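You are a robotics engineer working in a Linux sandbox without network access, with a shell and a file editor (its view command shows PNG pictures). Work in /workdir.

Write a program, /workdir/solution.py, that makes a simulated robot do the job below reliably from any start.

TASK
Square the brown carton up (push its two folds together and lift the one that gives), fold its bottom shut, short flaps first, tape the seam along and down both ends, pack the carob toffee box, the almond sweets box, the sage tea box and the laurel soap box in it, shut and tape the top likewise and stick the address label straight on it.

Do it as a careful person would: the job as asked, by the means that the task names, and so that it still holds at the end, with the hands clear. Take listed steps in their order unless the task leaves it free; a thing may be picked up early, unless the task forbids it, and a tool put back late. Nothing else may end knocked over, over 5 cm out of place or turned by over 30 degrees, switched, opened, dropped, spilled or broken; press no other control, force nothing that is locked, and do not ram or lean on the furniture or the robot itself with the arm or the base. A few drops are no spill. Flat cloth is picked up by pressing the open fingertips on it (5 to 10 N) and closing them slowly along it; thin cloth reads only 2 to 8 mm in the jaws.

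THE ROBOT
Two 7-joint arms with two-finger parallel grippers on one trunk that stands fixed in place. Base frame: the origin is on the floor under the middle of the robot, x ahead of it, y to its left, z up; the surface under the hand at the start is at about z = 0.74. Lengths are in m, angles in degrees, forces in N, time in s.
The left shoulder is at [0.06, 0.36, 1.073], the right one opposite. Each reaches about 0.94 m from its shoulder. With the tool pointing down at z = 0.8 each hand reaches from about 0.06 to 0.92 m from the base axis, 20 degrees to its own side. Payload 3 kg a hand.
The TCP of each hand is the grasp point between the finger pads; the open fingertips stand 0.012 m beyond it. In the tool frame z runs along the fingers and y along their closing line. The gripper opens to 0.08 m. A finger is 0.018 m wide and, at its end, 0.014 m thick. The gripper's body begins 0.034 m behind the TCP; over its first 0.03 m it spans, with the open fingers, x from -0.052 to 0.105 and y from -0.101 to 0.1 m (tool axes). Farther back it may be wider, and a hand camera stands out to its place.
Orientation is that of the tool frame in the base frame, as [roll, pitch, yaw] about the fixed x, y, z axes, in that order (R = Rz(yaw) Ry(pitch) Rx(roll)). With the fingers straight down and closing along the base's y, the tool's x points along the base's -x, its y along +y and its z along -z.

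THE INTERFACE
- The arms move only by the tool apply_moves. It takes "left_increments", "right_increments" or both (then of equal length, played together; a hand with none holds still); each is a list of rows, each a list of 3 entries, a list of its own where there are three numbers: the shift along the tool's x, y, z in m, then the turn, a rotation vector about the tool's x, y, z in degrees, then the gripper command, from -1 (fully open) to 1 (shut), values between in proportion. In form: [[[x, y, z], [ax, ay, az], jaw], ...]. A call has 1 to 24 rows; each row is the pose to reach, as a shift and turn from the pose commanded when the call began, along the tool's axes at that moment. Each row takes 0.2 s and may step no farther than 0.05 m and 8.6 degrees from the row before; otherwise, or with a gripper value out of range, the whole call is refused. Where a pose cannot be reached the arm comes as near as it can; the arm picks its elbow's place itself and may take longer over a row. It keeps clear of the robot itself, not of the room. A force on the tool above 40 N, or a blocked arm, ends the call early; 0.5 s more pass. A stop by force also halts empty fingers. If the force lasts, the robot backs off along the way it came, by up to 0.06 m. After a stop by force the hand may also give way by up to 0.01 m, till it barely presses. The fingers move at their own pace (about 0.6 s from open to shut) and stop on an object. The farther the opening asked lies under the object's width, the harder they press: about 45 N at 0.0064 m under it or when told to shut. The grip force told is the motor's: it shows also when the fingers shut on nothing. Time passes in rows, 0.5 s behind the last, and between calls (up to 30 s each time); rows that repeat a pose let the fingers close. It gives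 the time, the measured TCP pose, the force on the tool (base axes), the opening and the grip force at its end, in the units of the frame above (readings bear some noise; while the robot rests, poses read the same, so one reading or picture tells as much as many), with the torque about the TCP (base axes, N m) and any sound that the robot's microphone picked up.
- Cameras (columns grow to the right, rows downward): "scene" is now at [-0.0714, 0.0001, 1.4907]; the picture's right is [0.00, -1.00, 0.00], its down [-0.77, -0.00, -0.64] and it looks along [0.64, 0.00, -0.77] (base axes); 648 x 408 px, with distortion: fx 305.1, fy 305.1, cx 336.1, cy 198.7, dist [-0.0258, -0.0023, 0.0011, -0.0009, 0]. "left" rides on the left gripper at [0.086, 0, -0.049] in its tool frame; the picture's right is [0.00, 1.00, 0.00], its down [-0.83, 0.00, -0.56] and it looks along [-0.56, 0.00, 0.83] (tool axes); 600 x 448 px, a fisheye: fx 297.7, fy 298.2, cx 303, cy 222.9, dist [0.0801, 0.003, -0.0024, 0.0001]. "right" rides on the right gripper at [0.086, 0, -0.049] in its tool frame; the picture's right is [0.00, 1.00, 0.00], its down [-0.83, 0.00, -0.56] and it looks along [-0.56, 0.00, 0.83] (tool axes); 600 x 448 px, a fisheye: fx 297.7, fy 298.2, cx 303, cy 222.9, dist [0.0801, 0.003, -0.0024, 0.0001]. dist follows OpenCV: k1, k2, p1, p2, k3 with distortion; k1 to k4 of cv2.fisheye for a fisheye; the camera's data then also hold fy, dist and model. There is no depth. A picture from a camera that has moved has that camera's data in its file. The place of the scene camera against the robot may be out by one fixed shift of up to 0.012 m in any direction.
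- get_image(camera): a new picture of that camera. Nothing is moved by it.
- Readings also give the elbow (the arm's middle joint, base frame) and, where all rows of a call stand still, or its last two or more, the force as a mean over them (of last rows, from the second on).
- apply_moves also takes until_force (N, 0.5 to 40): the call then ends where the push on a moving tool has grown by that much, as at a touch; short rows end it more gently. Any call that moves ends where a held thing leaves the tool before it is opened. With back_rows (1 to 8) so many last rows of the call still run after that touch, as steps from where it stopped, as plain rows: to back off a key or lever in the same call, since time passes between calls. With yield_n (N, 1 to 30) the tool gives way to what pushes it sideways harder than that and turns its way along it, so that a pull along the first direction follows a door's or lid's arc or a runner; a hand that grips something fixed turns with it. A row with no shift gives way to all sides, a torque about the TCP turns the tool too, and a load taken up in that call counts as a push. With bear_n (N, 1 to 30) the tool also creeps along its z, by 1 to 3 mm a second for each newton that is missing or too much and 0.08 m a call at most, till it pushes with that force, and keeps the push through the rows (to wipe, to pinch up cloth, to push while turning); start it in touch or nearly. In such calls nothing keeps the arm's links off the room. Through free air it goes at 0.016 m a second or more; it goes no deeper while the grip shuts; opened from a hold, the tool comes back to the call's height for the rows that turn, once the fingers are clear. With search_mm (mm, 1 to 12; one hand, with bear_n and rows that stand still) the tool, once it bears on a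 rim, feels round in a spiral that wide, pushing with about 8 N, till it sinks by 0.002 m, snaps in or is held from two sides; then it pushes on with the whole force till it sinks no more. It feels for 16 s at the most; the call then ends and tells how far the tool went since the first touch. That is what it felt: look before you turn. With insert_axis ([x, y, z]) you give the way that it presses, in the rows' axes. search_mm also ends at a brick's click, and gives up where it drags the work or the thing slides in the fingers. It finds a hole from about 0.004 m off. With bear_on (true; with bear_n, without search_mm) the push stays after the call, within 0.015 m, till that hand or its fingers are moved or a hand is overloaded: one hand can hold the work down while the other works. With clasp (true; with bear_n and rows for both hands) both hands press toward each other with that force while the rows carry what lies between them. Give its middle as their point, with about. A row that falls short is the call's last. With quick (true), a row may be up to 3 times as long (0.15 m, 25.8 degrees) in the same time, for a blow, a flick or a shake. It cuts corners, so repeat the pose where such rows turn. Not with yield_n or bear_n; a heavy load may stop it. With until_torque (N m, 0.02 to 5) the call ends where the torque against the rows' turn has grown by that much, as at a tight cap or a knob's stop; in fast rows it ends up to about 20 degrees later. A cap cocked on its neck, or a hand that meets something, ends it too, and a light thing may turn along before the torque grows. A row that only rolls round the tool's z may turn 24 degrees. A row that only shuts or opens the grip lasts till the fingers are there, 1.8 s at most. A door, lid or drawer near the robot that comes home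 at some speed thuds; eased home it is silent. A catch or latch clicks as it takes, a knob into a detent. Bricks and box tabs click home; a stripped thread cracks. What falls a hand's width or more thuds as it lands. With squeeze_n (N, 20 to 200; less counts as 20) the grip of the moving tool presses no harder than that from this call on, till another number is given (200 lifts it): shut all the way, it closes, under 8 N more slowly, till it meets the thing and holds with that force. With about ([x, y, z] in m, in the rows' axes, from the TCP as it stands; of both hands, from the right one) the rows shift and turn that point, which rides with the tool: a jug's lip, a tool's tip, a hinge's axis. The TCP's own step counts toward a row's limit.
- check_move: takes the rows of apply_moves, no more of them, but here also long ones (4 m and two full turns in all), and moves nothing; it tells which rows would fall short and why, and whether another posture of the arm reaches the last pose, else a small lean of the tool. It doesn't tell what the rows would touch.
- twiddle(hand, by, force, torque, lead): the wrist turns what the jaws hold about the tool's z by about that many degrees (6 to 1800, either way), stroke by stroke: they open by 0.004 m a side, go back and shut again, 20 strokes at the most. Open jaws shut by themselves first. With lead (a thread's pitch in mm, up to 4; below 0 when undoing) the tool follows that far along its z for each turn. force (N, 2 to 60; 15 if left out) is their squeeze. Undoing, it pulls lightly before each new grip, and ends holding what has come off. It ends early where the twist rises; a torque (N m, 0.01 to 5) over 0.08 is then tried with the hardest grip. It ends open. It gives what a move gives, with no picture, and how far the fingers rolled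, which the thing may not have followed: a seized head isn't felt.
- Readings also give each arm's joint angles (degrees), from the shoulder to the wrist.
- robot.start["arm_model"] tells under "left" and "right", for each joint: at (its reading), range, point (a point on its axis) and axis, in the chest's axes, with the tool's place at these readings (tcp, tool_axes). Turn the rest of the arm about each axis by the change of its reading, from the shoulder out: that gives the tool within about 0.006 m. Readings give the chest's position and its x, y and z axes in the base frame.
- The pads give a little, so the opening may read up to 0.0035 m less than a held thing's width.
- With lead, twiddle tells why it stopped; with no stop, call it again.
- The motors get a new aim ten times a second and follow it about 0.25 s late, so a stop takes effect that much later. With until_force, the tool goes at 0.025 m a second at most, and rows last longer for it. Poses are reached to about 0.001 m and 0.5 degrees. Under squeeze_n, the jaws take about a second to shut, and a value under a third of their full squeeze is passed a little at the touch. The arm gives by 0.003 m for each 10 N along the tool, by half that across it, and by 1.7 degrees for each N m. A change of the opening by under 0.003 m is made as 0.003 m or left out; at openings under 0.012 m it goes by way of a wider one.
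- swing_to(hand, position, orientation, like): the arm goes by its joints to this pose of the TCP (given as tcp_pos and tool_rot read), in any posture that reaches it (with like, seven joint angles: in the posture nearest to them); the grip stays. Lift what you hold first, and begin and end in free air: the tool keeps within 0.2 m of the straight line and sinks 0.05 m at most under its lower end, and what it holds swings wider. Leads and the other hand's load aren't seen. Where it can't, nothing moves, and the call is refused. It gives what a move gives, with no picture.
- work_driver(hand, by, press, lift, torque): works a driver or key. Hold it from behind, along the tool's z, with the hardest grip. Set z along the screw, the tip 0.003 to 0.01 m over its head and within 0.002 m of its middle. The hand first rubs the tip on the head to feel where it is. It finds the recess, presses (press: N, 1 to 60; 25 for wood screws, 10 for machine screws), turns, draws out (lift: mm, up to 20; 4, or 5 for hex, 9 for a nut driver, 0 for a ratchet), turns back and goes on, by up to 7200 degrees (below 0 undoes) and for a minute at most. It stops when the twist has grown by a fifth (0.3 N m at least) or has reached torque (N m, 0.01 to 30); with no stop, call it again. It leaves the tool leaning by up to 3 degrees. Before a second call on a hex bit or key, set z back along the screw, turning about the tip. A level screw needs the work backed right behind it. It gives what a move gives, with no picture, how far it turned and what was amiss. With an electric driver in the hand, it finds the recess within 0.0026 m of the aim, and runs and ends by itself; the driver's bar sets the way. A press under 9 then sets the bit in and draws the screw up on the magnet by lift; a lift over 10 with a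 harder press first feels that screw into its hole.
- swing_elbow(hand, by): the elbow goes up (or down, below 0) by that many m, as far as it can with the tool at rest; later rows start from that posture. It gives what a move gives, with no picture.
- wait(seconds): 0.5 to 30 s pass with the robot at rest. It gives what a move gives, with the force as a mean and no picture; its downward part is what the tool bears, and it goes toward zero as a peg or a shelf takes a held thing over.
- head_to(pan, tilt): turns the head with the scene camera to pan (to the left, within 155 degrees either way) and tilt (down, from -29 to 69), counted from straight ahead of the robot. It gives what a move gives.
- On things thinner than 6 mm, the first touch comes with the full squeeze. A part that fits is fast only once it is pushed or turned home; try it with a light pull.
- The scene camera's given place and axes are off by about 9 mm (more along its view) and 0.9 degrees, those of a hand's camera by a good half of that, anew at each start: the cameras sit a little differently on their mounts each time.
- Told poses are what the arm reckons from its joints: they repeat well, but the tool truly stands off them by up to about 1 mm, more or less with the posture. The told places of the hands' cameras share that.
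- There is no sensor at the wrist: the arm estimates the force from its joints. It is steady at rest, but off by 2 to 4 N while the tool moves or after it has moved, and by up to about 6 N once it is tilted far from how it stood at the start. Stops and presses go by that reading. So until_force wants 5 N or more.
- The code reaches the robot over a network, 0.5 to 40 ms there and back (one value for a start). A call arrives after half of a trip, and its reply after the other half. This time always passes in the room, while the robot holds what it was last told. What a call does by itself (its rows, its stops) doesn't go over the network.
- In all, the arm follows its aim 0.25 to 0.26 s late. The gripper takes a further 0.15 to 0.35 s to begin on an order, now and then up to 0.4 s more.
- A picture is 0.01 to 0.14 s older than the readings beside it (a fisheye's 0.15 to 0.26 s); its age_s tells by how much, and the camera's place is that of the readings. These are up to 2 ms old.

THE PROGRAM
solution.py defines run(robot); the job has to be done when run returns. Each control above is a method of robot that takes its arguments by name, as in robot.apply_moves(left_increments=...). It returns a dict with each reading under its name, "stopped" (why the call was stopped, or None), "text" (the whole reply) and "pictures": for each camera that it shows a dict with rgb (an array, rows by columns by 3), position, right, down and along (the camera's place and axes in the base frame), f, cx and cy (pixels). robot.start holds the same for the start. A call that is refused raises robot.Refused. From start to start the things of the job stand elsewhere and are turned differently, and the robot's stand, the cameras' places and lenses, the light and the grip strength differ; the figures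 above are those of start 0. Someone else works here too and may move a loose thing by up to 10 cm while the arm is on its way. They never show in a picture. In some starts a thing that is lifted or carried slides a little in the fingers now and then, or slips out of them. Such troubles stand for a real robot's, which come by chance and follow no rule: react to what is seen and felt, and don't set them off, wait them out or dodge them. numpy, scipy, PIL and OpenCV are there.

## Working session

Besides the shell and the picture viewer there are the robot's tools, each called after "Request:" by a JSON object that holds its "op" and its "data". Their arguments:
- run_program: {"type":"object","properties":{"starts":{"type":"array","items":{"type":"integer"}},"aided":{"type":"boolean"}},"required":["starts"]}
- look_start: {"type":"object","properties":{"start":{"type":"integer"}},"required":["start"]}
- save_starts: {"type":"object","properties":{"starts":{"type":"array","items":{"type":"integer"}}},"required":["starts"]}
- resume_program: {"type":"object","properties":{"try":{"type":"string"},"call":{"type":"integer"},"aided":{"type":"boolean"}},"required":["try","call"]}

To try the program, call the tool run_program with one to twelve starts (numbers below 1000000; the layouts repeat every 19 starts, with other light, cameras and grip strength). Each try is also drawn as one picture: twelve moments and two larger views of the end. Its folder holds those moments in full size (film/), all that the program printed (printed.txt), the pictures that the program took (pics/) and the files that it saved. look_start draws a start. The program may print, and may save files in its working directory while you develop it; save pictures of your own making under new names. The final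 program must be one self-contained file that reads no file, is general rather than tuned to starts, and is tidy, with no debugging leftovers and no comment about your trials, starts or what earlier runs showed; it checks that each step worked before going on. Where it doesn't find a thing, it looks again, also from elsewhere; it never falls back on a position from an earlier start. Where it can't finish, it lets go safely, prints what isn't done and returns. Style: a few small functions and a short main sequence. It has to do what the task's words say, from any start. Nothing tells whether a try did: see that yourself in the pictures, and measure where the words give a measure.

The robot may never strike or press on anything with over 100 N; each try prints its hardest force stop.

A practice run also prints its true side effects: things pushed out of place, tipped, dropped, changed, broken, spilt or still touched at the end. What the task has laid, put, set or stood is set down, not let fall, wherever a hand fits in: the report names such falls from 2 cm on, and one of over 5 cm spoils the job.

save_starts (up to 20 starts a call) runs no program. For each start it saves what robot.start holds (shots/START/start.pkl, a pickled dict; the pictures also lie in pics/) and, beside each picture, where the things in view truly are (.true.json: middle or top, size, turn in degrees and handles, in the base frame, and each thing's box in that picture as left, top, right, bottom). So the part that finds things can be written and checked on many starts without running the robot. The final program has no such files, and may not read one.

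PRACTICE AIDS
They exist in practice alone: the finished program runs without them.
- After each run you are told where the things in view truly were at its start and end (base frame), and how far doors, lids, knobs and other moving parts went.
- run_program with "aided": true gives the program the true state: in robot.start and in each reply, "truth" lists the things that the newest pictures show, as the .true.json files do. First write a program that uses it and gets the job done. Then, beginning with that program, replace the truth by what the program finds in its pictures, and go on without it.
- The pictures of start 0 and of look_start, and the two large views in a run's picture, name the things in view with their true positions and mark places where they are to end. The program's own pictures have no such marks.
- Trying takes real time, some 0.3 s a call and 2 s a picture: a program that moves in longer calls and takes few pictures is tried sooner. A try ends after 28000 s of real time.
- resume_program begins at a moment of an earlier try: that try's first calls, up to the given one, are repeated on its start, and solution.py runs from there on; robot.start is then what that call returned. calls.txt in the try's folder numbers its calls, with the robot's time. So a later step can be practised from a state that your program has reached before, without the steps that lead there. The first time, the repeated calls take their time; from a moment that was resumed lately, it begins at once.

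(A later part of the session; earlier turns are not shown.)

```bash
cd /workdir && cat src/motion.py src/arms.py src/scene.py
```

```text
from functools import partial
from itertools import chain, groupby

import cv2
import numpy as np
from scipy.spatial.transform import Rotation

HANDS = ("left", "right")
SIDE = {"left": -1, "right": 1}
X, Y, Z = np.eye(3)
TABLE = 0.74
TIP, FINGER = 0.012, 0.009
LONG, WIDE, HIGH, FLAP, CARD = 0.102, 0.077, 0.091, 0.075, 0.004


class Failed(Exception):
    """A step of the job did not work."""


def unit(v):
    v = np.asarray(v, float)
    return v / np.linalg.norm(v)


def turn(axis, degrees):
    return Rotation.from_rotvec(unit(axis) * np.radians(degrees)).as_matrix()


def pose(position, rotation=None):
    T = np.eye(4)
    T[:3, 3] = position
    if rotation is not None:
        T[:3, :3] = rotation
    return T


def level(x, y, z, yaw):
    return pose([x, y, z], turn(Z, yaw))


def bearing(v):
    return np.degrees(np.arctan2(v[1], v[0]))


def aim(fingers, camera):
    """Tool rotation with the fingers along one direction and the camera toward another."""
    z = unit(fingers)
    x = unit(np.asarray(camera, float) - z * np.dot(camera, z))
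    return np.column_stack([x, np.cross(z, x), z])


def shifted(T, shift):
    return pose(T[:3, 3] + shift, T[:3, :3])


def turned(T, point, axis, degrees):
    R = turn(axis, degrees)
    return pose(point + R @ (T[:3, 3] - point), R @ T[:3, :3])


def tool_at(point, R, offset=(0, 0, TIP)):
    """Pose that brings a point of the tool (the fingertips, if not given) to a place."""
    return pose(np.asarray(point, float) - R @ np.asarray(offset, float), R)


def gap(A, B):
    """Distance in m and angle in degrees between two poses."""
    angle = Rotation.from_matrix(A[:3, :3].T @ B[:3, :3]).magnitude()
    return np.linalg.norm(A[:3, 3] - B[:3, 3]), np.degrees(angle)


def close(A, B, distance, angle):
    return all(np.less(gap(A, B), (distance, angle)))


def blend(A, B, share):
    spin = Rotation.from_matrix(A[:3, :3].T @ B[:3, :3]).as_rotvec()
    return pose(A[:3, 3] + share * (B[:3, 3] - A[:3, 3]),
                A[:3, :3] @ Rotation.from_rotvec(spin * share).as_matrix())


def leg(A, B, count):
    return [blend(A, B, (k + 1) / count) for k in range(count)]


def placed(T, points):
    return np.asarray(points, float) @ T[:3, :3].T + T[:3, 3]


def starts(steps):
    return {h: step[h] for step in steps[::-1] for h in HANDS if h in step}


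class Arms:
    """Moves the hands through courses: lists of steps, each with base-frame poses, a pace and jaw openings."""

    def __init__(self, robot):
        self.robot = robot
        self.reading = robot.wait(seconds=0.5)
        self.aimed = {h: self.at(h) for h in HANDS}
        self.opening = {h: 0.08 for h in HANDS}
        self.links = {h: Linkage(robot.start, h) for h in HANDS}
        self.blocks = {}
        self.heard = ""

    def at(self, hand):
        R = Rotation.from_euler("xyz", self.reading[hand + "_tool_rot"], degrees=True)
        return pose(self.reading[hand + "_tcp_pos"], R.as_matrix())

    def width(self, hand):
        return self.reading[hand + "_gripper_width"]

    def force(self, hand):
        return np.array(self.reading[hand + "_force"])

    def joints(self, hand):
        return np.array(self.reading[hand + "_joint angles"])

    def rows(self, hand, path):
        jaw = float(np.clip(1 - self.opening[hand] / 0.04, -1, 1))
        steps = np.linalg.inv(self.aimed[hand]) @ np.array(path)
        return [[s[:3, 3].tolist(), Rotation.from_matrix(s[:3, :3]).as_rotvec(degrees=True).tolist(), jaw] for s in steps]

    def fill(self, steps, pace):
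        """Cuts the legs between steps into rows."""
        paths = {h: [self.aimed[h]] for h in HANDS if any(h in step for step in steps)}
        for step in steps:
            gaps = [gap(paths[h][-1], step[h]) for h in paths if h in step]
            count = int(np.ceil(max(1e-3, *(max(d / pace, a / min(8, 500 * pace)) for d, a in gaps))))
            for h, path in paths.items():
                path += leg(path[-1], step.get(h, path[-1]), count)
        return {h: path[1:] for h, path in paths.items()}

    def move(self, paths, **given):
        """One call of rows; gives the reason why it did not go through, if any."""
        self.reading = self.robot.apply_moves(**{h + "_increments": self.rows(h, path) for h, path in paths.items()}, **given)
        self.heard += self.reading.get("heard") or ""
        gaps = np.array([gap(self.at(h), path[-1]) for h, path in paths.items()])
        stopped = self.reading["stopped"] or ("fell short" if (gaps > [0.018, 6]).any() else None)
        self.aimed.update({h: self.at(h) for h in HANDS} if stopped else {h: path[-1] for h, path in paths.items()})
        return stopped

    def play(self, steps, **given):
        """Goes through a course, which has to go through."""
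        for (pace, jaws), alike in groupby(steps, lambda step: (step["pace"], step["jaws"])):
            self.opening.update(jaws)
            paths = self.fill(list(alike), pace)
            for first in range(0, len(next(iter(paths.values()))), 24):
                stopped = self.move({h: path[first:first + 24] for h, path in paths.items()}, **given)
                if stopped:
                    raise Failed(f"a move was stopped ({stopped})")

    def settle(self):
        """Waits till the hands, which touch nothing, stand still, and counts on from where they are."""
        self.reading = self.robot.wait(seconds=0.5)
        self.aimed = {h: self.at(h) for h in HANDS}

    def options(self, hand, steps, touched, anew):
        """A hand's best ways into a course."""
        link, given = self.links[hand], [step[hand] for step in steps if hand in step]
        path = [given[0] if given else self.aimed[hand]]
        for step in steps:
            path.append(step.get(hand, path[-1]))
        blocks, passed = ([b for name, some in self.blocks.items() if (name in touched) == which for b in some] for which in (False, True))
        ways, tracks, marks, costs = link.options(self.joints(hand), path[1:], blocks, passed, given and anew)
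        keep = np.argsort(costs - np.minimum(marks, 0.6))[:24]
        return dict(kinds=keep, postures=ways[keep, -4], ways=link.balls(ways[keep]), tracks=link.balls(tracks[keep]),
                    marks=marks[keep] if given else np.ones(1), costs=costs[keep])

    def plan(self, steps, touched=(), margin=0, anew=True):
        """Worth of a course (above 0 if it is safe), and how and in which order the hands get to its start."""
        left, right = (self.options(h, steps, touched, anew) for h in HANDS)
        lw, rw = left["ways"][:, None], right["ways"][None]
        orders = [np.minimum(apart(lw[:, :, 1:], rw[:, :, :1]), apart(lw[:, :, -1:], rw[:, :, 1:])).min(-1),
                  np.minimum(apart(lw[:, :, :1], rw[:, :, 1:]), apart(lw[:, :, 1:], rw[:, :, -1:])).min(-1)]
        between = np.minimum(apart(left["tracks"][:, None], right["tracks"][None]).min(-1) + 0.01, np.max(orders, 0)) / 0.04
        marks = np.minimum(np.minimum.outer(left["marks"], right["marks"]), between) - margin
        worth = np.where(marks > 0, 3 + np.minimum(marks, 0.5) + 0.15 * marks - np.add.outer(left["costs"], right["costs"]), marks)
        i, j = np.unravel_index(worth.argmax(), worth.shape)
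        entries = [(h, found["kinds"][k], found["postures"][k]) for h, found, k in zip(HANDS, (left, right), (i, j))]
        return worth[i, j], entries if orders[0][i, j] >= orders[1][i, j] else entries[::-1]

    def poised(self, steps, touched):
        """Whether the hands are about at the start of a course, in postures that can follow all of it."""
        return all(close(self.aimed[h], T, 0.02, 8) for h, T in starts(steps).items()) and self.plan(steps, touched, -0.1, False)[0] > 0

    def ready(self, *courses, touched=()):
        """Brings the hands to the start of the best of some courses, in postures that can follow all of it; tells which that is."""
        for attempt in range(4):
            plans = [self.plan(steps, touched) for steps in courses]
            best = int(np.argmax([worth for worth, _ in plans]))
            first = starts(courses[best])
            if plans[best][0] > 0 and all(self.enter(h, first[h], kind, q) for h, kind, q in plans[best][1] if h in first):
                self.settle()
                return best
            self.withdraw(attempt)
        raise Failed("the arms find no way to their next place")

    def enter(self, hand, T, kind, posture):
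        """Takes a hand to a pose: straight (kind 0), overhead (1) or by a swing into a posture."""
        up, over = (self.links[hand].raised(end) for end in (self.aimed[hand], T))
        if kind > 1:
            self.play(way(hand, FAST, up))
            angles = Rotation.from_matrix(over[:3, :3]).as_euler("xyz", degrees=True)
            try:
                self.reading = self.robot.swing_to(hand=hand, position=over[:3, 3].tolist(), orientation=angles.tolist(), like=posture.tolist())
            except self.robot.Refused:
                return False
            self.aimed[hand] = self.at(hand)
        self.play(way(hand, FAST, *([up, over, T] if kind == 1 else [T])))
        return True

    def back_off(self):
        """Hands that are low down go straight up."""
        for h in HANDS:
            if self.aimed[h][2, 3] < 0.95:
                self.move(self.fill(way(h, EASY, hovering(self.aimed[h], 0.08)), EASY))
        self.settle()

    def withdraw(self, variant=0):
        """Both hands go up and out to their own sides, as far as they can without turning."""
        for h in HANDS:
            up = self.links[h].raised(self.aimed[h])
            side = pose([0.52 - 0.05 * (variant % 2), -SIDE[h] * (0.4 - 0.06 * variant), up[2, 3] + 0.02 * variant], up[:3, :3])
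            for path in ([up, side], [up, blend(up, side, 0.5)], [up]):
                if self.links[h].follow(self.joints(h)[None], [self.aimed[h]] + path, [])[1][0] > -0.2:
                    self.play(way(h, FAST, *path))
                    break


HOME = both(lambda hand: way(hand, FAST, pose([0.48, -SIDE[hand] * 0.46, 1.16], aim(-Z, -X))))
AHEAD = (-5, 52)


def alike(T, other):
    """Of a level pose and the same turned half round, the one that is more like another."""
    return T if T[:3, 0] @ other[:3, 0] > 0 else T @ level(0, 0, 0, 180)


class Scene:
    """What the cameras have shown of the table and the things on it."""

    def __init__(self, arms):
        self.arms, self.places, self.gaze = arms, {}, None
        self.mounts = {camera: np.eye(4) for camera in CAMERAS}
        self.table = self.bench = self.carton = self.shape = self.angles = None

    def view(self, camera, gaze=AHEAD):
        robot = self.arms.robot
        if camera == "scene" and gaze != self.gaze:
            robot.head_to(pan=gaze[0], tilt=gaze[1])
            robot.wait(seconds=0.5)
            self.gaze = gaze
        return View(robot.get_image(camera=camera)["pictures"][camera], camera, self.mounts[camera])

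    def views_around(self):
        """Views of the table, each from somewhere else."""
        yield self.view("scene")
        self.arms.ready(HOME)
        for gaze in (AHEAD, (20, 50), (-30, 50), (-5, 65)):
            yield self.view("scene", gaze)
        for hand, x, y in (("left", 0.42, 0.15), ("left", 0.62, 0.2), ("right", 0.45, -0.2), ("right", 0.45, -0.5)):
            steps = way(hand, FAST, pose([x, y, 1.1], aim(-Z, -X)))
            if self.arms.plan(steps)[0] > 0:
                self.arms.ready(steps)
                yield self.view(hand)

    def seek(self, name, finder, *views):
        for view in chain(views, self.views_around()):
            found = finder(view)
            if found is not None:
                return found
        raise Failed(f"the {name} is nowhere to be seen")

    def note(self, name, T):
        self.places[name] = alike(T, self.places.get(name, T)) if name in BOXES else T
        self.arms.blocks[name] = blocks_of(name, T)

    def find(self, name, *views):
        self.note(name, self.seek(name, FINDERS[name], *views))

    def survey(self):
        self.arms.ready(HOME)
        view = self.view("scene")
        self.table = self.seek("table", find_table, view)
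        leaflet = find_leaflet(view, self.table)
        if leaflet is not None:
            self.note("leaflet", leaflet)
        for name in FINDERS:
            self.find(name, view)
        self.expect(self.seek("carton", lambda view: find_flat([view]), view), lying, 2)

    def calibrate(self):
        """Each hand looks at the boxes from four sides."""
        middle, views = np.mean([self.places[name][:3, 3] for name in BOXES], 0), [self.view("scene")]
        for hand in HANDS:
            inward = bearing(self.arms.links[hand].points[1] - middle)
            for roll, height in ((45, 1.06), (-15, 0.94), (-75, 1.06), (-135, 0.94), (-45, 1.0)):
                steps = way(hand, FAST, pose([*middle[:2], height], aim(-Z, turn(Z, inward - SIDE[hand] * roll)[:, 0])))
                if self.arms.plan(steps)[0] > 0:
                    self.arms.ready(steps)
                    views.append(self.view(hand))
            self.arms.ready(HOME)
        self.mounts = camera_mounts(views, self.places)

    def expect(self, F, shape, *angles):
        """Takes note of where and how the carton is, or should now be."""
        self.carton, self.shape, self.angles = at_level(F, TABLE), shape, angles
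        self.arms.blocks["carton"] = [block_around(F, shape(*F[:2, 3], bearing(F[:, 0]), *angles))]

    def look(self, *others):
        """Measures the carton with all cameras; it may have other angles than expected, or have been moved."""
        place, spread = np.r_[self.carton[:2, 3], bearing(self.carton[:, 0])], [0.03, 0.03, 8, 10, 15, 15, 15, 15][:3 + len(self.angles)]
        for attempt in range(2):
            views = [self.view(camera) for camera in CAMERAS]
            values, share = max((fit_carton(views, self.shape, np.r_[place, angles], spread) for angles in (self.angles, *others)), key=lambda found: found[1])
            if share < 0.6:
                aside = [np.r_[place + [x, y, 0], angles] for x in (-0.07, 0, 0.07) for y in (-0.07, 0, 0.07) for angles in (self.angles, *others)]
                guess = max((fit_carton(views[2:], self.shape, guess, spread) for guess in aside), key=lambda found: found[1])[0]
                values, share = fit_carton(views, self.shape, guess, spread)
            if share >= 0.6:
                return self.expect(level(*values[:2], TABLE, values[2]), self.shape, *values[3:])
            self.arms.withdraw()
        raise Failed("the carton does not look as it should")

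    def approach(self, courses, touched, look):
        """Takes the hands to the start of a course and looks from there; tells which course it is."""
        for _ in range(4):
            chosen = self.arms.ready(*courses(), touched=touched)
            look(starts(courses()[chosen]))
            if self.arms.poised(courses()[chosen], touched):
                return chosen
        raise Failed(f"the hands do not get to the {touched[0]}")

    def at_carton(self, courses):
        chosen = self.approach(courses, ["carton"], lambda hands: self.look())
        return courses()[chosen]

    def at_thing(self, name, courses):
        return self.approach(courses, [name, "carton"], lambda hands: self.find(name, *map(self.view, hands)))
```

```bash
cd /workdir && cat src/sight.py src/camera.py src/dev.py src/devrun.py
```

```text
BOXES = {"sage tea box": (0.07, 0.048, 0.04), "almond sweets box": (0.08, 0.052, 0.036),
         "carob toffee box": (0.08, 0.05, 0.032), "laurel soap box": (0.075, 0.05, 0.03)}
LABEL_HEIGHT, GUN_HEIGHT = 0.815, 0.769
GRID = np.stack(np.meshgrid(np.arange(0.1, 1.2, 0.005), np.arange(-1.0, 0.8, 0.005), [TABLE], indexing="ij"), -1)[:, :, 0]


def white_patches(view, z, length, width, slack):
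    """Poses of the white patches of about a size, the best match first."""
    white = (view.light > 0.2) & (view.mask("table") == 0)
    found = [(max(abs(a / length - 1), abs(b / width - 1)), T) for T, a, b in view.blobs(white.astype(np.uint8), z)]
    return [T for off, T in sorted(found, key=lambda patch: patch[0]) if off < slack]


def find_box(view, name, slack=0.16, floor=TABLE):
    """The middle of a box's top, known by the white oval on it and the colour around that."""
    length, width, height = BOXES[name]
    ring = [[r * length * np.cos(a), r * width * np.sin(a), 0] for r in (0.48, 0.55, 0.62, 0.7) for a in np.arange(0, 6.28, 0.2)]
    for T in white_patches(view, floor + height, 0.89 * length, 0.76 * width, slack):
        votes = {other: view.sample(view.mask(other), placed(T, ring)).sum() for other in BOXES}
        if max(votes, key=votes.get) == name and votes[name] > 6:
            return T


def find_label(view, slack=0.12):
    """The middle of the label on its feeder, x toward the feeder's back."""
    for T in white_patches(view, LABEL_HEIGHT, 0.132, 0.088, slack):
        behind, before = (np.median(view.sample(view.light, placed(T, [[s * 0.068, y, 0] for y in (-0.02, 0, 0.02)]))) for s in (1, -1))
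        if min(behind, before) < -0.3:
            return T if T[0, 0] > 0 else T @ level(0, 0, 0, 180)


def find_gun(view):
    """The tape gun lying on its side, known by its round red hub and its red handle."""
    red = view.mask("red")
    for hub, a, b in view.blobs(red, GUN_HEIGHT + 0.026):
        if 0.058 < b <= a < 0.082:
            points = view.at_height(view.rays(np.argwhere(cv2.erode(red, np.ones((2, 2))))[:, ::-1] - 0.5), GUN_HEIGHT + 0.005) - hub[:3, 3]
            points = points[np.abs(np.hypot(*points.T[:2]) - 0.13) < 0.06, :2]
            if len(points) > 30:
                middle = np.median(points, 0)
                yaw = bearing(-middle) - np.degrees(np.arcsin(0.026 / np.linalg.norm(middle)))
                return level(*hub[:2, 3], GUN_HEIGHT, yaw) @ pose([-0.037, -0.009, 0])


def patches(mask, grain):
    """Outlines in the base frame of the patches of a mask over the grid, without specks up to a size in cells."""
    mask = cv2.morphologyEx(cv2.morphologyEx(mask, cv2.MORPH_CLOSE, np.ones((3, 3))), cv2.MORPH_OPEN, np.ones((grain, grain)))
    rims = cv2.findContours(mask, cv2.RETR_EXTERNAL, cv2.CHAIN_APPROX_SIMPLE)[0]
    return [GRID[rim[:, 0, 1], rim[:, 0, 0], :2].astype(np.float32) for rim in rims]


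def find_table(view):
    """The outline of the table's top."""
    green = [rim for rim in patches(view.sample(view.mask("table"), GRID), 15) if cv2.contourArea(rim) > 0.02]
    return cv2.convexHull(np.vstack(green)) if green else None


def inside(table, point):
    return cv2.pointPolygonTest(table, (float(point[0]), float(point[1])), True)


def find_leaflet(view, table):
    """The middle of the leaflet's foot: the near edge of the large pale patch that stands on the table."""
    pale = view.sample(view.mask("grey") & (view.light > -0.1), GRID)
    pale[pale > 0] = [inside(table, point) > 0.04 for point in GRID[pale > 0]]
    hulls = [cv2.convexHull(rim) for rim in patches(pale, 1)]
    hull = max(hulls, key=cv2.contourArea, default=np.zeros((1, 1, 2), np.float32))
    corners = cv2.approxPolyDP(hull, 0.012, True)[:, 0]
    ends = max(zip(corners, np.roll(corners, 1, 0)), key=lambda ends: ends[1][1] - ends[0][1])
    if ends[1][1] - ends[0][1] > 0.2:
        return level(*np.mean(ends, 0), TABLE, bearing(ends[1] - ends[0]) - 90)


def fit_carton(views, shape, guess, spread):
    """Values of a shape that match the carton's outline in the views, and the share of the outline that they explain."""
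    def misses(values, edges):
        solids = shape(*values)
        return [silhouette_misses(solids, view.pose, rays) for view, rays in zip(views, edges)]

    around = [view.card[np.hypot(*(view.at_height(view.card, TABLE + 0.05)[:, :2] - guess[:2]).T) < 0.33] for view in views]
    gates = [30 / np.linalg.norm(view.pose[:3, 3] - [*guess[:2], TABLE]) for view in views]
    near = [rays[miss < gate] for rays, miss, gate in zip(around, misses(guess, around), gates)]
    values = fit(lambda values: np.concatenate(misses(values, near)), np.array(guess, float), np.array(spread, float))
    left = np.concatenate(misses(values, around))
    return values, np.sum(np.abs(left) < 2) / max(len(left), 100)


def find_flat(views):
    """The middle of the flat carton's lowest wall, x toward the fold that gives; the slots between the flaps tell which that is."""
    card = np.max([view.sample(view.mask("card"), GRID + 0.01 * Z) for view in views], 0)
    for rim in sorted((r for r in patches(card, 13) if 0.04 < cv2.contourArea(r) < 0.12), key=lambda r: abs(cv2.contourArea(r) - 0.083)):
        middle, sides, yaw = cv2.minAreaRect(rim)
        slots = [[[0.05 + x, y, 0.012] for x in np.arange(-0.008, 0.009, 0.002)] for y in (-0.1, -0.08, -0.06, 0.06, 0.08, 0.1)]
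        options = []
        for yaw in yaw + 90 * (sides[0] < sides[1]) + np.array([0, 180]):
            values, share = fit_carton(views, lambda *v: lying(*v, 2), [*placed(level(*middle, 0, yaw), -0.075 * X)[:2], yaw], [0.05, 0.05, 10])
            F = level(*values[:2], TABLE, values[2])
            options.append((sum(np.ptp(view.sample(view.light, placed(F, slots)), axis=1).sum() for view in views), share, F))
        _, share, F = max(options, key=lambda option: option[0])
        if share > 0.5:
            return F


FINDERS = {"label": find_label, "tape gun": find_gun, **{name: partial(find_box, name=name) for name in BOXES}}


def camera_mounts(views, places):
    """How the cameras really sit on their mounts, from the white patches that they see from many sides."""
    names = ["label", *BOXES]
    seen = [(view, k, FINDERS[name](view, slack=0.09)) for view in views for k, name in enumerate(names)]
    seen = [(view, k, unit(placed(np.linalg.inv(view.pose), T[:3, 3]))) for view, k, T in seen if T is not None]

    def mounts(values):
        return dict(zip(CAMERAS, map(nudge, values[:18].reshape(3, 6))))

    def misses(values):
        mount, points = mounts(values), np.column_stack([values[18:].reshape(-1, 2), [places[name][2, 3] for name in names]])
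        return 1500 * np.concatenate([unit(placed(np.linalg.inv(view.told @ mount[view.camera]), points[k])) - ray for view, k, ray in seen])

    if min(sum(view.camera == camera for view, _, _ in seen) for camera in CAMERAS) < 3:
        raise Failed("the cameras see too little to be set against each other")
    spread = np.r_[np.repeat([0.004, 0.008, 0.004, 0.008, 0.01, 0.012], 3), [0.05] * 10]
    return mounts(fit(misses, np.r_[np.zeros(18), np.ravel([places[name][:2, 3] for name in names])], spread, (30, 3, 1)))


CAMERAS = (*HANDS, "scene")
HUES = [("table", 0, 0), ("grey", 0.15, 0.08), ("grey", 0.07, 0.2), ("grey", 0.2, -0.04), ("card", 0.36, -0.2), ("orange", 0.54, -0.62),
        ("red", 1.1, 0.02), ("red", 0.8, 0.03), ("carob toffee box", 0.57, -0.28), ("almond sweets box", 0.75, 0.25),
        ("laurel soap box", -0.27, 0.42), ("sage tea box", -0.1, -0.45)]


def nudge(values):
    return pose(values[:3], Rotation.from_rotvec(values[3:]).as_matrix())


class View:
    """A picture with its camera; colours are told by how they differ from the table's green."""

    def __init__(self, shot, camera, mount=np.eye(4)):
        axes = np.column_stack([shot["right"], shot["down"], shot["along"]])
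        self.camera = camera
        self.told = pose(shot["position"], Rotation.from_matrix(axes).as_matrix())
        self.pose = self.told @ mount
        self.lens = np.array([[shot["f"], 0, shot["cx"]], [0, shot.get("fy", shot["f"]), shot["cy"]], [0, 0, 1]], float)
        self.dist = np.array(shot.get("dist", [0] * 5), float)
        self.model = cv2.fisheye if shot.get("model") == "fisheye" else cv2
        self.rgb = cv2.GaussianBlur(np.asarray(shot["rgb"], np.float32), (0, 0), 0.6)
        logs = np.log(self.rgb + 8)
        hue = logs[..., ::2] - logs[..., 1:2]
        green = (hue.sum(-1) < -0.15) & (hue[..., 0] < 0.04) & (hue[..., 1] < 0.06)
        self.green = np.median(logs[green], 0) if green.any() else logs.mean((0, 1))
        self.light = (logs - self.green).min(-1)
        hue = hue - (self.green[::2] - self.green[1])
        self.kinds = np.argmin([np.hypot(hue[..., 0] - r, hue[..., 1] - b) for _, r, b in HUES], 0)
        self.card = self.outline(self.mask("card"))

    def mask(self, *names):
        return np.array([name in names for name, _, _ in HUES], np.uint8)[self.kinds]

    def pixels(self, points):
        local = (np.asarray(points, float) - self.pose[:3, 3]) @ self.pose[:3, :3]
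        local[..., 2] = np.maximum(local[..., 2], 0.45 * np.linalg.norm(local[..., :2], axis=-1))
        flat = self.model.projectPoints(local.reshape(-1, 1, 3), np.zeros(3), np.zeros(3), self.lens, self.dist)[0]
        return flat.reshape(*local.shape[:-1], 2).astype(np.float32)

    def rays(self, pixels):
        """Directions of pixels in the camera's axes."""
        flat = self.model.undistortPoints(np.asarray(pixels, float).reshape(-1, 1, 2), self.lens, self.dist).reshape(-1, 2)
        rays = np.column_stack([flat, np.ones(len(flat))])
        return rays / np.linalg.norm(rays, axis=1, keepdims=True)

    def at_height(self, rays, z):
        """Where rays meet a level plane."""
        rays, eye = rays @ self.pose[:3, :3].T, self.pose[:3, 3]
        return eye + rays * ((z - eye[2]) / np.minimum(rays[:, 2:], -0.05))

    def sample(self, image, points):
        """Values of an image at points of the base frame; 0 where they are out of view."""
        px = np.atleast_3d(self.pixels(points).T).T
        return cv2.remap(image, px, None, cv2.INTER_NEAREST).reshape(np.shape(points)[:-1])

    def outline(self, mask):
        """Rays, finer than a pixel, along which the table meets a masked thing."""
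        table = cv2.medianBlur(self.mask("table"), 3)
        rows, columns = np.nonzero(table > cv2.erode(table, np.ones((3, 3))))
        soft = cv2.GaussianBlur(table.astype(np.float32), (0, 0), 2)
        normal = np.column_stack([g[rows, columns] for g in np.gradient(soft)[::-1]])
        normal /= np.linalg.norm(normal, axis=1, keepdims=True) + 1e-9
        px = (np.column_stack([columns, rows])[:, None] + np.linspace(-5, 3, 17)[:, None] * normal[:, None]).astype(np.float32)[:30000]
        others = np.exp(self.green + [[0.36, 0, -0.2], [0.15, 0, 0.08]]) - 8
        across = np.cross(*others).astype(np.float32)
        profile = cv2.remap(self.rgb @ across / (across @ (np.exp(self.green) - 8)), px, None, cv2.INTER_LINEAR)[:, 4:]
        level = profile[:, -2:].mean(1, keepdims=True)
        good = cv2.remap(mask, px[:, :4], None, cv2.INTER_NEAREST).any(1) & (level[:, 0] > 0.4) & (profile[:, 0] < 0.3 * level[:, 0])
        share = np.clip(profile / np.maximum(level, 0.1), -0.2, 1.2).sum(1, keepdims=True)
        found = (px[:, -1] + normal[:30000] * (0.25 - 0.5 * share))[good]
        return self.rays(found[::1 + len(found) // 400]) if len(found) else np.zeros((0, 3))

    def blobs(self, mask, z):
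        """Level pose, length and width of each whole patch of a mask, taken to lie at a height."""
        found = []
        for rim in cv2.findContours(mask, cv2.RETR_EXTERNAL, cv2.CHAIN_APPROX_NONE)[0]:
            if len(rim) < 20 or rim.min() < 2 or (rim.max(0) > np.array(mask.shape[::-1]) - 3).any():
                continue
            m = cv2.moments(cv2.convexHull((self.at_height(self.rays(rim), z)[:, :2] * 1000).astype(np.float32)))
            if m["m00"] > 200:
                spreads, axes = np.linalg.eigh(np.array([[m["mu20"], m["mu11"]], [m["mu11"], m["mu02"]]]) / m["m00"])
                middle = np.array([m["m10"], m["m01"]]) / m["m00"] / 1000
                found.append((level(*middle, z, bearing(axes[:, 1])), *(0.004 * np.sqrt(np.abs(spreads[::-1])))))
        return found


def silhouette_misses(solids, eye, rays):
    """By how many pixels each ray passes outside a set of convex solids."""
    rays, misses = rays @ eye[:3, :3].T, []
    for corners in solids - eye[:3, 3]:
        flat = corners[:, :2] / np.maximum(-corners[:, 2:], 0.01)
        ring = corners[cv2.convexHull(flat.astype(np.float32), returnPoints=False)[:, 0]]
        normals = np.cross(ring, np.roll(ring, -1, 0))
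        misses.append((rays @ (normals / np.linalg.norm(normals, axis=1, keepdims=True)).T).max(1))
    return 300 * np.min(misses, 0)


def fit(misses, guess, spread, scales=(12, 3, 1)):
    """Values near a guess that make most misses small."""
    values = np.array(guess, float)
    for scale in scales:
        for _ in range(5):
            now = misses(values)
            slopes = np.column_stack([(misses(values + 0.01 * s) - now) / 0.01 for s in np.diag(spread)])
            weighted = slopes.T / (scale ** 2 + now ** 2) / 4
            values -= spread * np.linalg.solve(weighted @ slopes + np.eye(len(values)), weighted @ now + (values - guess) / spread)
    return values


ON_FLAPS, ON_END, ON_BOTTOM = 0.862, 0.844, 0.7875
BOTTOM_RIM, TOP_RIM = ON_FLAPS + HIGH / 2, ON_BOTTOM + HIGH / 2
CORNERS = np.array([[i, j, k] for i in (0, 1) for j in (0, 1) for k in (0, 1)])


def panels(T, square, upper=(0, 0, 0, 0), lower=0):
    """Corners of the carton's walls and flaps, about the middle of its tube; flaps count from the side -y on, leftward."""
    sides = np.array([0.2 * X, 0.15 * turn(Z, square) @ X])
    start, solids = -sides.sum(0) / 2, []
    for k, side in enumerate([*sides, *-sides]):
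        along, half = unit(side), 0.0455 - 0.004 * (k % 2)
        out = np.array([along[1], -along[0], 0])
        solids.append(start - 0.001 * along - half * Z + CORNERS @ [side + 0.002 * along, CARD * out, 2 * half * Z])
        for up, angle in ((Z, np.radians(upper[k])), (-Z, np.radians(lower))):
            way, face = up * np.cos(angle) - out * np.sin(angle), out * np.cos(angle) + up * np.sin(angle)
            solids.append(start + 0.002 * along + half * up + CORNERS @ [side - 0.004 * along, CARD * face, (FLAP + 0.0015) * way])
        start = start + side
    return np.array(solids) @ T[:3, :3].T + T[:3, 3]


def lying(x, y, yaw, square):
    """The carton's panels while it lies on a long wall, whose middle and heading are given."""
    middle = 0.075 * np.array([np.cos(np.radians(square)), 0, np.sin(np.radians(square))])
    return panels(level(x, y, TABLE + CARD, yaw) @ pose(middle, turn(X, 90)), square)


def standing(z, lower, x, y, yaw, square, *upper):
    """The carton's panels while its middle is at a height and its lower flaps are at an angle."""
    return panels(level(x, y, z, yaw), square, upper, lower)


def on_end(x, y, yaw):
    return panels(level(x, y, ON_END, yaw) @ pose([0, 0, 0], turn(Y, -90)), 90, (90,) * 4)

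# ---------------- dev helpers ----------------
import pickle, time
np.set_printoptions(precision=4, suppress=True, linewidth=200)
import builtins
LOG = open('log.txt', 'w')
def print(*a, **k):
    builtins.print(*a, **k, file=LOG); LOG.flush()
class Spy:
    def __init__(s, robot):
        s.r = robot; s.start = robot.start; s.Refused = robot.Refused; s.n = 0; s.truth = {}; s.log = []; s.verbose = True
        s.take(robot.start)
        s.first = robot.start if 'arm_model' in robot.start else MODEL
    def take(s, o):
        s.fresh = {t['name'].replace('brown carton ', ''): t for t in o.get('truth', [])}
        s.truth.update(s.fresh)
    def __getattr__(s, name):
        def call(**k):
            o = getattr(s.r, name)(**k); s.n += 1; s.take(o)
            s.log.append((s.n, name, {a: b for a, b in o.items() if a not in ('pictures', 'text')}))
            if s.verbose and 't' in o:
                hs = [h for h in HANDS if h + '_increments' in k or k.get('hand') == h] or HANDS
                f = lambda v, d=3: '[' + ' '.join(f'{x:.{d}f}' for x in v) + ']'
                extra = [l for l in o['text'].split('\n') if not l.startswith(('t:', 'left_', 'right_', 'chest', 'head', 'left joints', 'right joints', 'stops so far'))]
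                extra = [l[:130] for l in extra]
                print(f"#{s.n} {o['t']:.0f}s {name[:5]}", *[f"{h[0].upper()}{f(o[h+'_tcp_pos'])} F{f(o[h+'_force'],1)} w{o[h+'_gripper_width']*1000:.0f}" + (f" q{f(o[h+'_joint angles'],0)}" if s.verbose > 1 else '') for h in hs], s.angles(), *extra)
            elif s.verbose and name == 'get_image':
                print(f"#{s.n} pic {k['camera']}", s.angles())
            return o
        return call
    def angles(s):
        return ' '.join(''.join(w[0] for w in n.split()[:2]) + f"{t['now']:.1f}" for n, t in sorted(s.fresh.items()) if 'now' in t)
    def show(s, *names):
        for n, t in s.fresh.items():
            if any(m in n for m in names): print('   ', {a: b for a, b in t.items() if a != 'box'})
    def save(s):
        pickle.dump(s.log, open('log.pkl', 'wb'))

def run(robot):
    spy = Spy(robot)
    try:
        main(spy)
    except Exception:
        import traceback; print(traceback.format_exc()); builtins.print(traceback.format_exc()[-600:])
    spy.save()
    print('END', spy.n)

CAM = np.array([[0, 1, 0], [-.8266, 0, -.5628], [-.5628, 0, .8266]]).T
def eye_pose(cam, target, right):
    cam = np.array(cam, float); al = unit(np.array(target) - cam)
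    r = unit(np.array(right, float) - al * np.dot(right, al)); R = np.array([r, np.cross(al, r), al]).T @ CAM.T
    u, _, vt = np.linalg.svd(R); R = u @ vt
    return pose(cam - R @ np.array([.086, 0, -.049]), R)

MODEL={'arm_model': {'left': {'at': [6.88, 0.76, 2.13, 116.18, -0.03, 63.05, 9.04], 'range': [[-164.0, 164.0], [-99.0, 99.0], [-164.0, 164.0], [6.0, 174.0], [-164.0, 164.0], [-33.0, 179.0], [-209.0, 119.0]], 'point': [[0.06, 0.36, 0.0], [0.06, 0.36, 0.0], [0.0642, 0.3595, 0.316], [0.1456, 0.3466, 0.3149], [0.5207, 0.287, 0.2144], [0.5207, 0.287, 0.2144], [0.6076, 0.2732, 0.1075]], 'axis': [[0.0, 0.0, -1.0], [0.1198, 0.9928, 0.0], [-0.0132, 0.0016, -0.9999], [0.1567, 0.9876, -0.0005], [-0.8804, 0.1399, 0.4531], [0.157, 0.9876, 0.0], [-0.0002, 0.0001, 1.0]], 'slides': [False, False, False, False, False, False, False], 'tcp': [0.6076, 0.2732, 0.0075], 'tool_axes': [[-1.0, -0.0002, -0.0002], [-0.0002, 1.0, -0.0001], [0.0002, -0.0001, -1.0]]}, 'right': {'at': [10.23, -3.97, 4.94, 135.65, 0.46, 48.3, 14.88], 'range': [[-164.0, 164.0], [-99.0, 99.0], [-164.0, 164.0], [6.0, 174.0], [-164.0, 164.0], [-33.0, 179.0], [-209.0, 119.0]], 'point': [[0.06, -0.36, 0.0], [0.06, -0.36, 0.0], [0.0385, -0.3639, 0.3152], [0.1179, -0.3423, 0.3209], [0.4479, -0.2542, 0.1271], [0.4479, -0.2542, 0.1271], [0.533, -0.2316, 0.0201]], 'axis': [[0.0, 0.0, 1.0], [-0.1775, 0.9841, 0.0], [-0.0682, -0.0123, 0.9976], [-0.2614, 0.9652, -0.006], [0.7218, 0.1913, -0.6652], [-0.2563, 0.9666, 0.0], [0.0001, 0.0, -1.0]], 'slides': [False, False, False, False, False, False, False], 'tcp': [0.533, -0.2316, -0.0799], 'tool_axes': [[-1.0, 0.0005, -0.0001], [0.0005, 1.0, 0.0], [0.0001, 0.0, -1.0]]}}, 'chest position': [-0.0001, 0.0001, 1.073], 'chest axes': [[1.0, 0.0004, 0.0], [-0.0004, 1.0, 0.0], [0.0, 0.0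, 1.0]]}

# ---------------- dev run ----------------
import base64, traceback
def _mm(v): return '[' + ' '.join('%.0f' % (1000 * x) for x in v) + ']'
def _f(T): return '(%.3f,%.3f,%.0f)' % (*T[:2, 3], bearing(T[:, 0]))
def _wrap(cls, name, after):
    old = getattr(cls, name) if isinstance(cls, type) else cls[name]
    def new(*a, **k):
        t0 = time.process_time(); out = old(*a, **k); after(out, time.process_time() - t0, *a, **k); return out
    setattr(cls, name, new) if isinstance(cls, type) else cls.__setitem__(name, new)
SPY = None; LAST = {}
def _note(out, dt, s, name, T):
    t = SPY.fresh.get({'label': 'address label', 'tape gun': 'red tape gun'}.get(name, name)); e = ''
    if t and name != 'leaflet': e = 'err%s %.1f' % (_mm(T[:2, 3] - t['centre'][:2]), (bearing(T[:, 0]) - t['yaw'] - 90 * (name == 'label') + 90) % 180 - 90)
    print('  note', name[:6], _f(T), e)
def _true_carton(s):
    t = SPY.truth.get('brown carton')
    if not t: return ''
    c = np.array(t['centre']); loc = (c - s.carton[:3, 3]) @ s.carton[:3, :3]
    if s.shape is not lying: loc[1] -= np.sign(loc[1]) * .077
    return 'err%s yaw%.1f tilt%s' % (_mm(loc[:2]), (t['yaw'] - bearing(s.carton[:, 0]) + 90) % 180 - 90, t['tilt']) + ' ' + ' '.join(''.join(w[0] for w in n.split()[:2]) + '%.0f' % v['now'] for n, v in sorted(SPY.truth.items()) if 'now' in v and (abs(v['now']) > 2.5) and n not in ('back wall', 'right wall'))
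def _look(out, dt, s, *o): print('  look', _f(s.carton), np.round(s.angles).astype(int), 'sh%.2f' % LAST['share'], _true_carton(s), '%.0fs' % dt)
def _fit(out, dt, *a): LAST['share'] = out[1]; LAST.setdefault('all', []).append(round(float(out[1]), 2))
def _ready(out, dt, s, *c, **k): print('  ready', out, '/', len(c), LAST.get('plans', [])[-len(c):][out], '%.0fs' % dt); LAST['plans'] = []
def _plan(out, dt, s, *a, **k): LAST.setdefault('plans', []).append('%.2f %s' % (out[0], ''.join(h[0] + str(min(int(kind), 2)) for h, kind, q in out[1])))
def _enter(out, dt, s, hand, T, kind, q):
    if kind > 1 or not out:
        last = [o for n, name, o in SPY.log if name == 'swing_to']
        print('  enter', hand, out, 'dq', (last[-1][hand + '_joint angles'] - q).round().astype(int) if out else '', q.round().astype(int))
_wrap(Arms, 'poised', lambda out, *a: out or print('  NOT POISED', LAST.get('plans', [])[-1:]))
_wrap(Scene, 'note', _note); _wrap(Scene, 'look', _look); _wrap(globals(), 'fit_carton', _fit); _wrap(Arms, 'ready', _ready); _wrap(Arms, 'plan', _plan); _wrap(Arms, 'enter', _enter)
_wrap(Arms, 'withdraw', lambda *a: print('  WITHDRAW', LAST.get('plans', [])[-8:], LAST.get('all', [])[-3:]))
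for _n in ('choose_bench', 'choose_opening'): _wrap(globals(), _n, lambda out, dt, *a, n=_n: print(' ', n, _f(out), '%.0fs' % dt))
_wrap(globals(), 'choose_route', lambda out, dt, *a: print('  route', *map(_f, out), '%.0fs' % dt))
_wrap(globals(), 'camera_mounts', lambda out, dt, *a: print('  mounts', *[_mm(T[:3, 3]) + str(Rotation.from_matrix(T[:3, :3]).as_rotvec(degrees=True).round(1)) for T in out.values()]))
SHAPES = {'lying': lying, 'bottom': BOTTOM_UP, 'top': TOP_UP, 'end': on_end}
def _state(scene, k):
    a = scene.arms
    d = {n: v for n, v in scene.__dict__.items() if n not in ('arms', 'shape')}
    return dict(k=k, scene=d, shape=[n for n, v in SHAPES.items() if v is scene.shape], blocks=a.blocks, opening=a.opening, aimed=a.aimed, first={n: SPY.first[n] for n in ('arm_model', 'chest position', 'chest axes')})
def run(robot):
    global SPY
    SPY = spy = Spy(robot); first = 0; state = pickle.loads(base64.b64decode(RESUME)) if RESUME else None
    if state: spy.first = state['first']
    spy.start = spy.first; arms = Arms(spy); scene = Scene(arms); result = 'DONE'
    if state:
        scene.__dict__.update(state['scene']); scene.shape = SHAPES[state['shape'][0]]; arms.blocks, arms.opening, first = state['blocks'], state['opening'], state['k']
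    try:
        for k, step in list(enumerate(STEPS))[first:STOP]:
            print('STEP', k, step.__name__, 'call', spy.n, 't', arms.reading['t']); pickle.dump(dict(_state(scene, k), call=spy.n), open('state%02d.pkl' % k, 'wb'))
            result = 'in ' + step.__name__; step(scene); result = 'DONE'
        if STOP: pickle.dump(dict(_state(scene, STOP), call=spy.n), open('state%02d.pkl' % STOP, 'wb'))
        arms.withdraw()
    except Exception as e:
        print(*['%s:%d' % (f.name, f.lineno) for f in traceback.extract_tb(e.__traceback__) if f.name != 'new']); print(LAST.get('plans', [])[-8:], LAST.get('all', [])[-5:]); result += ' ' + repr(e)
        for c in CAMERAS: spy.get_image(camera=c)
    spy.save(); print('END', spy.n, result); builtins.print(result)
```

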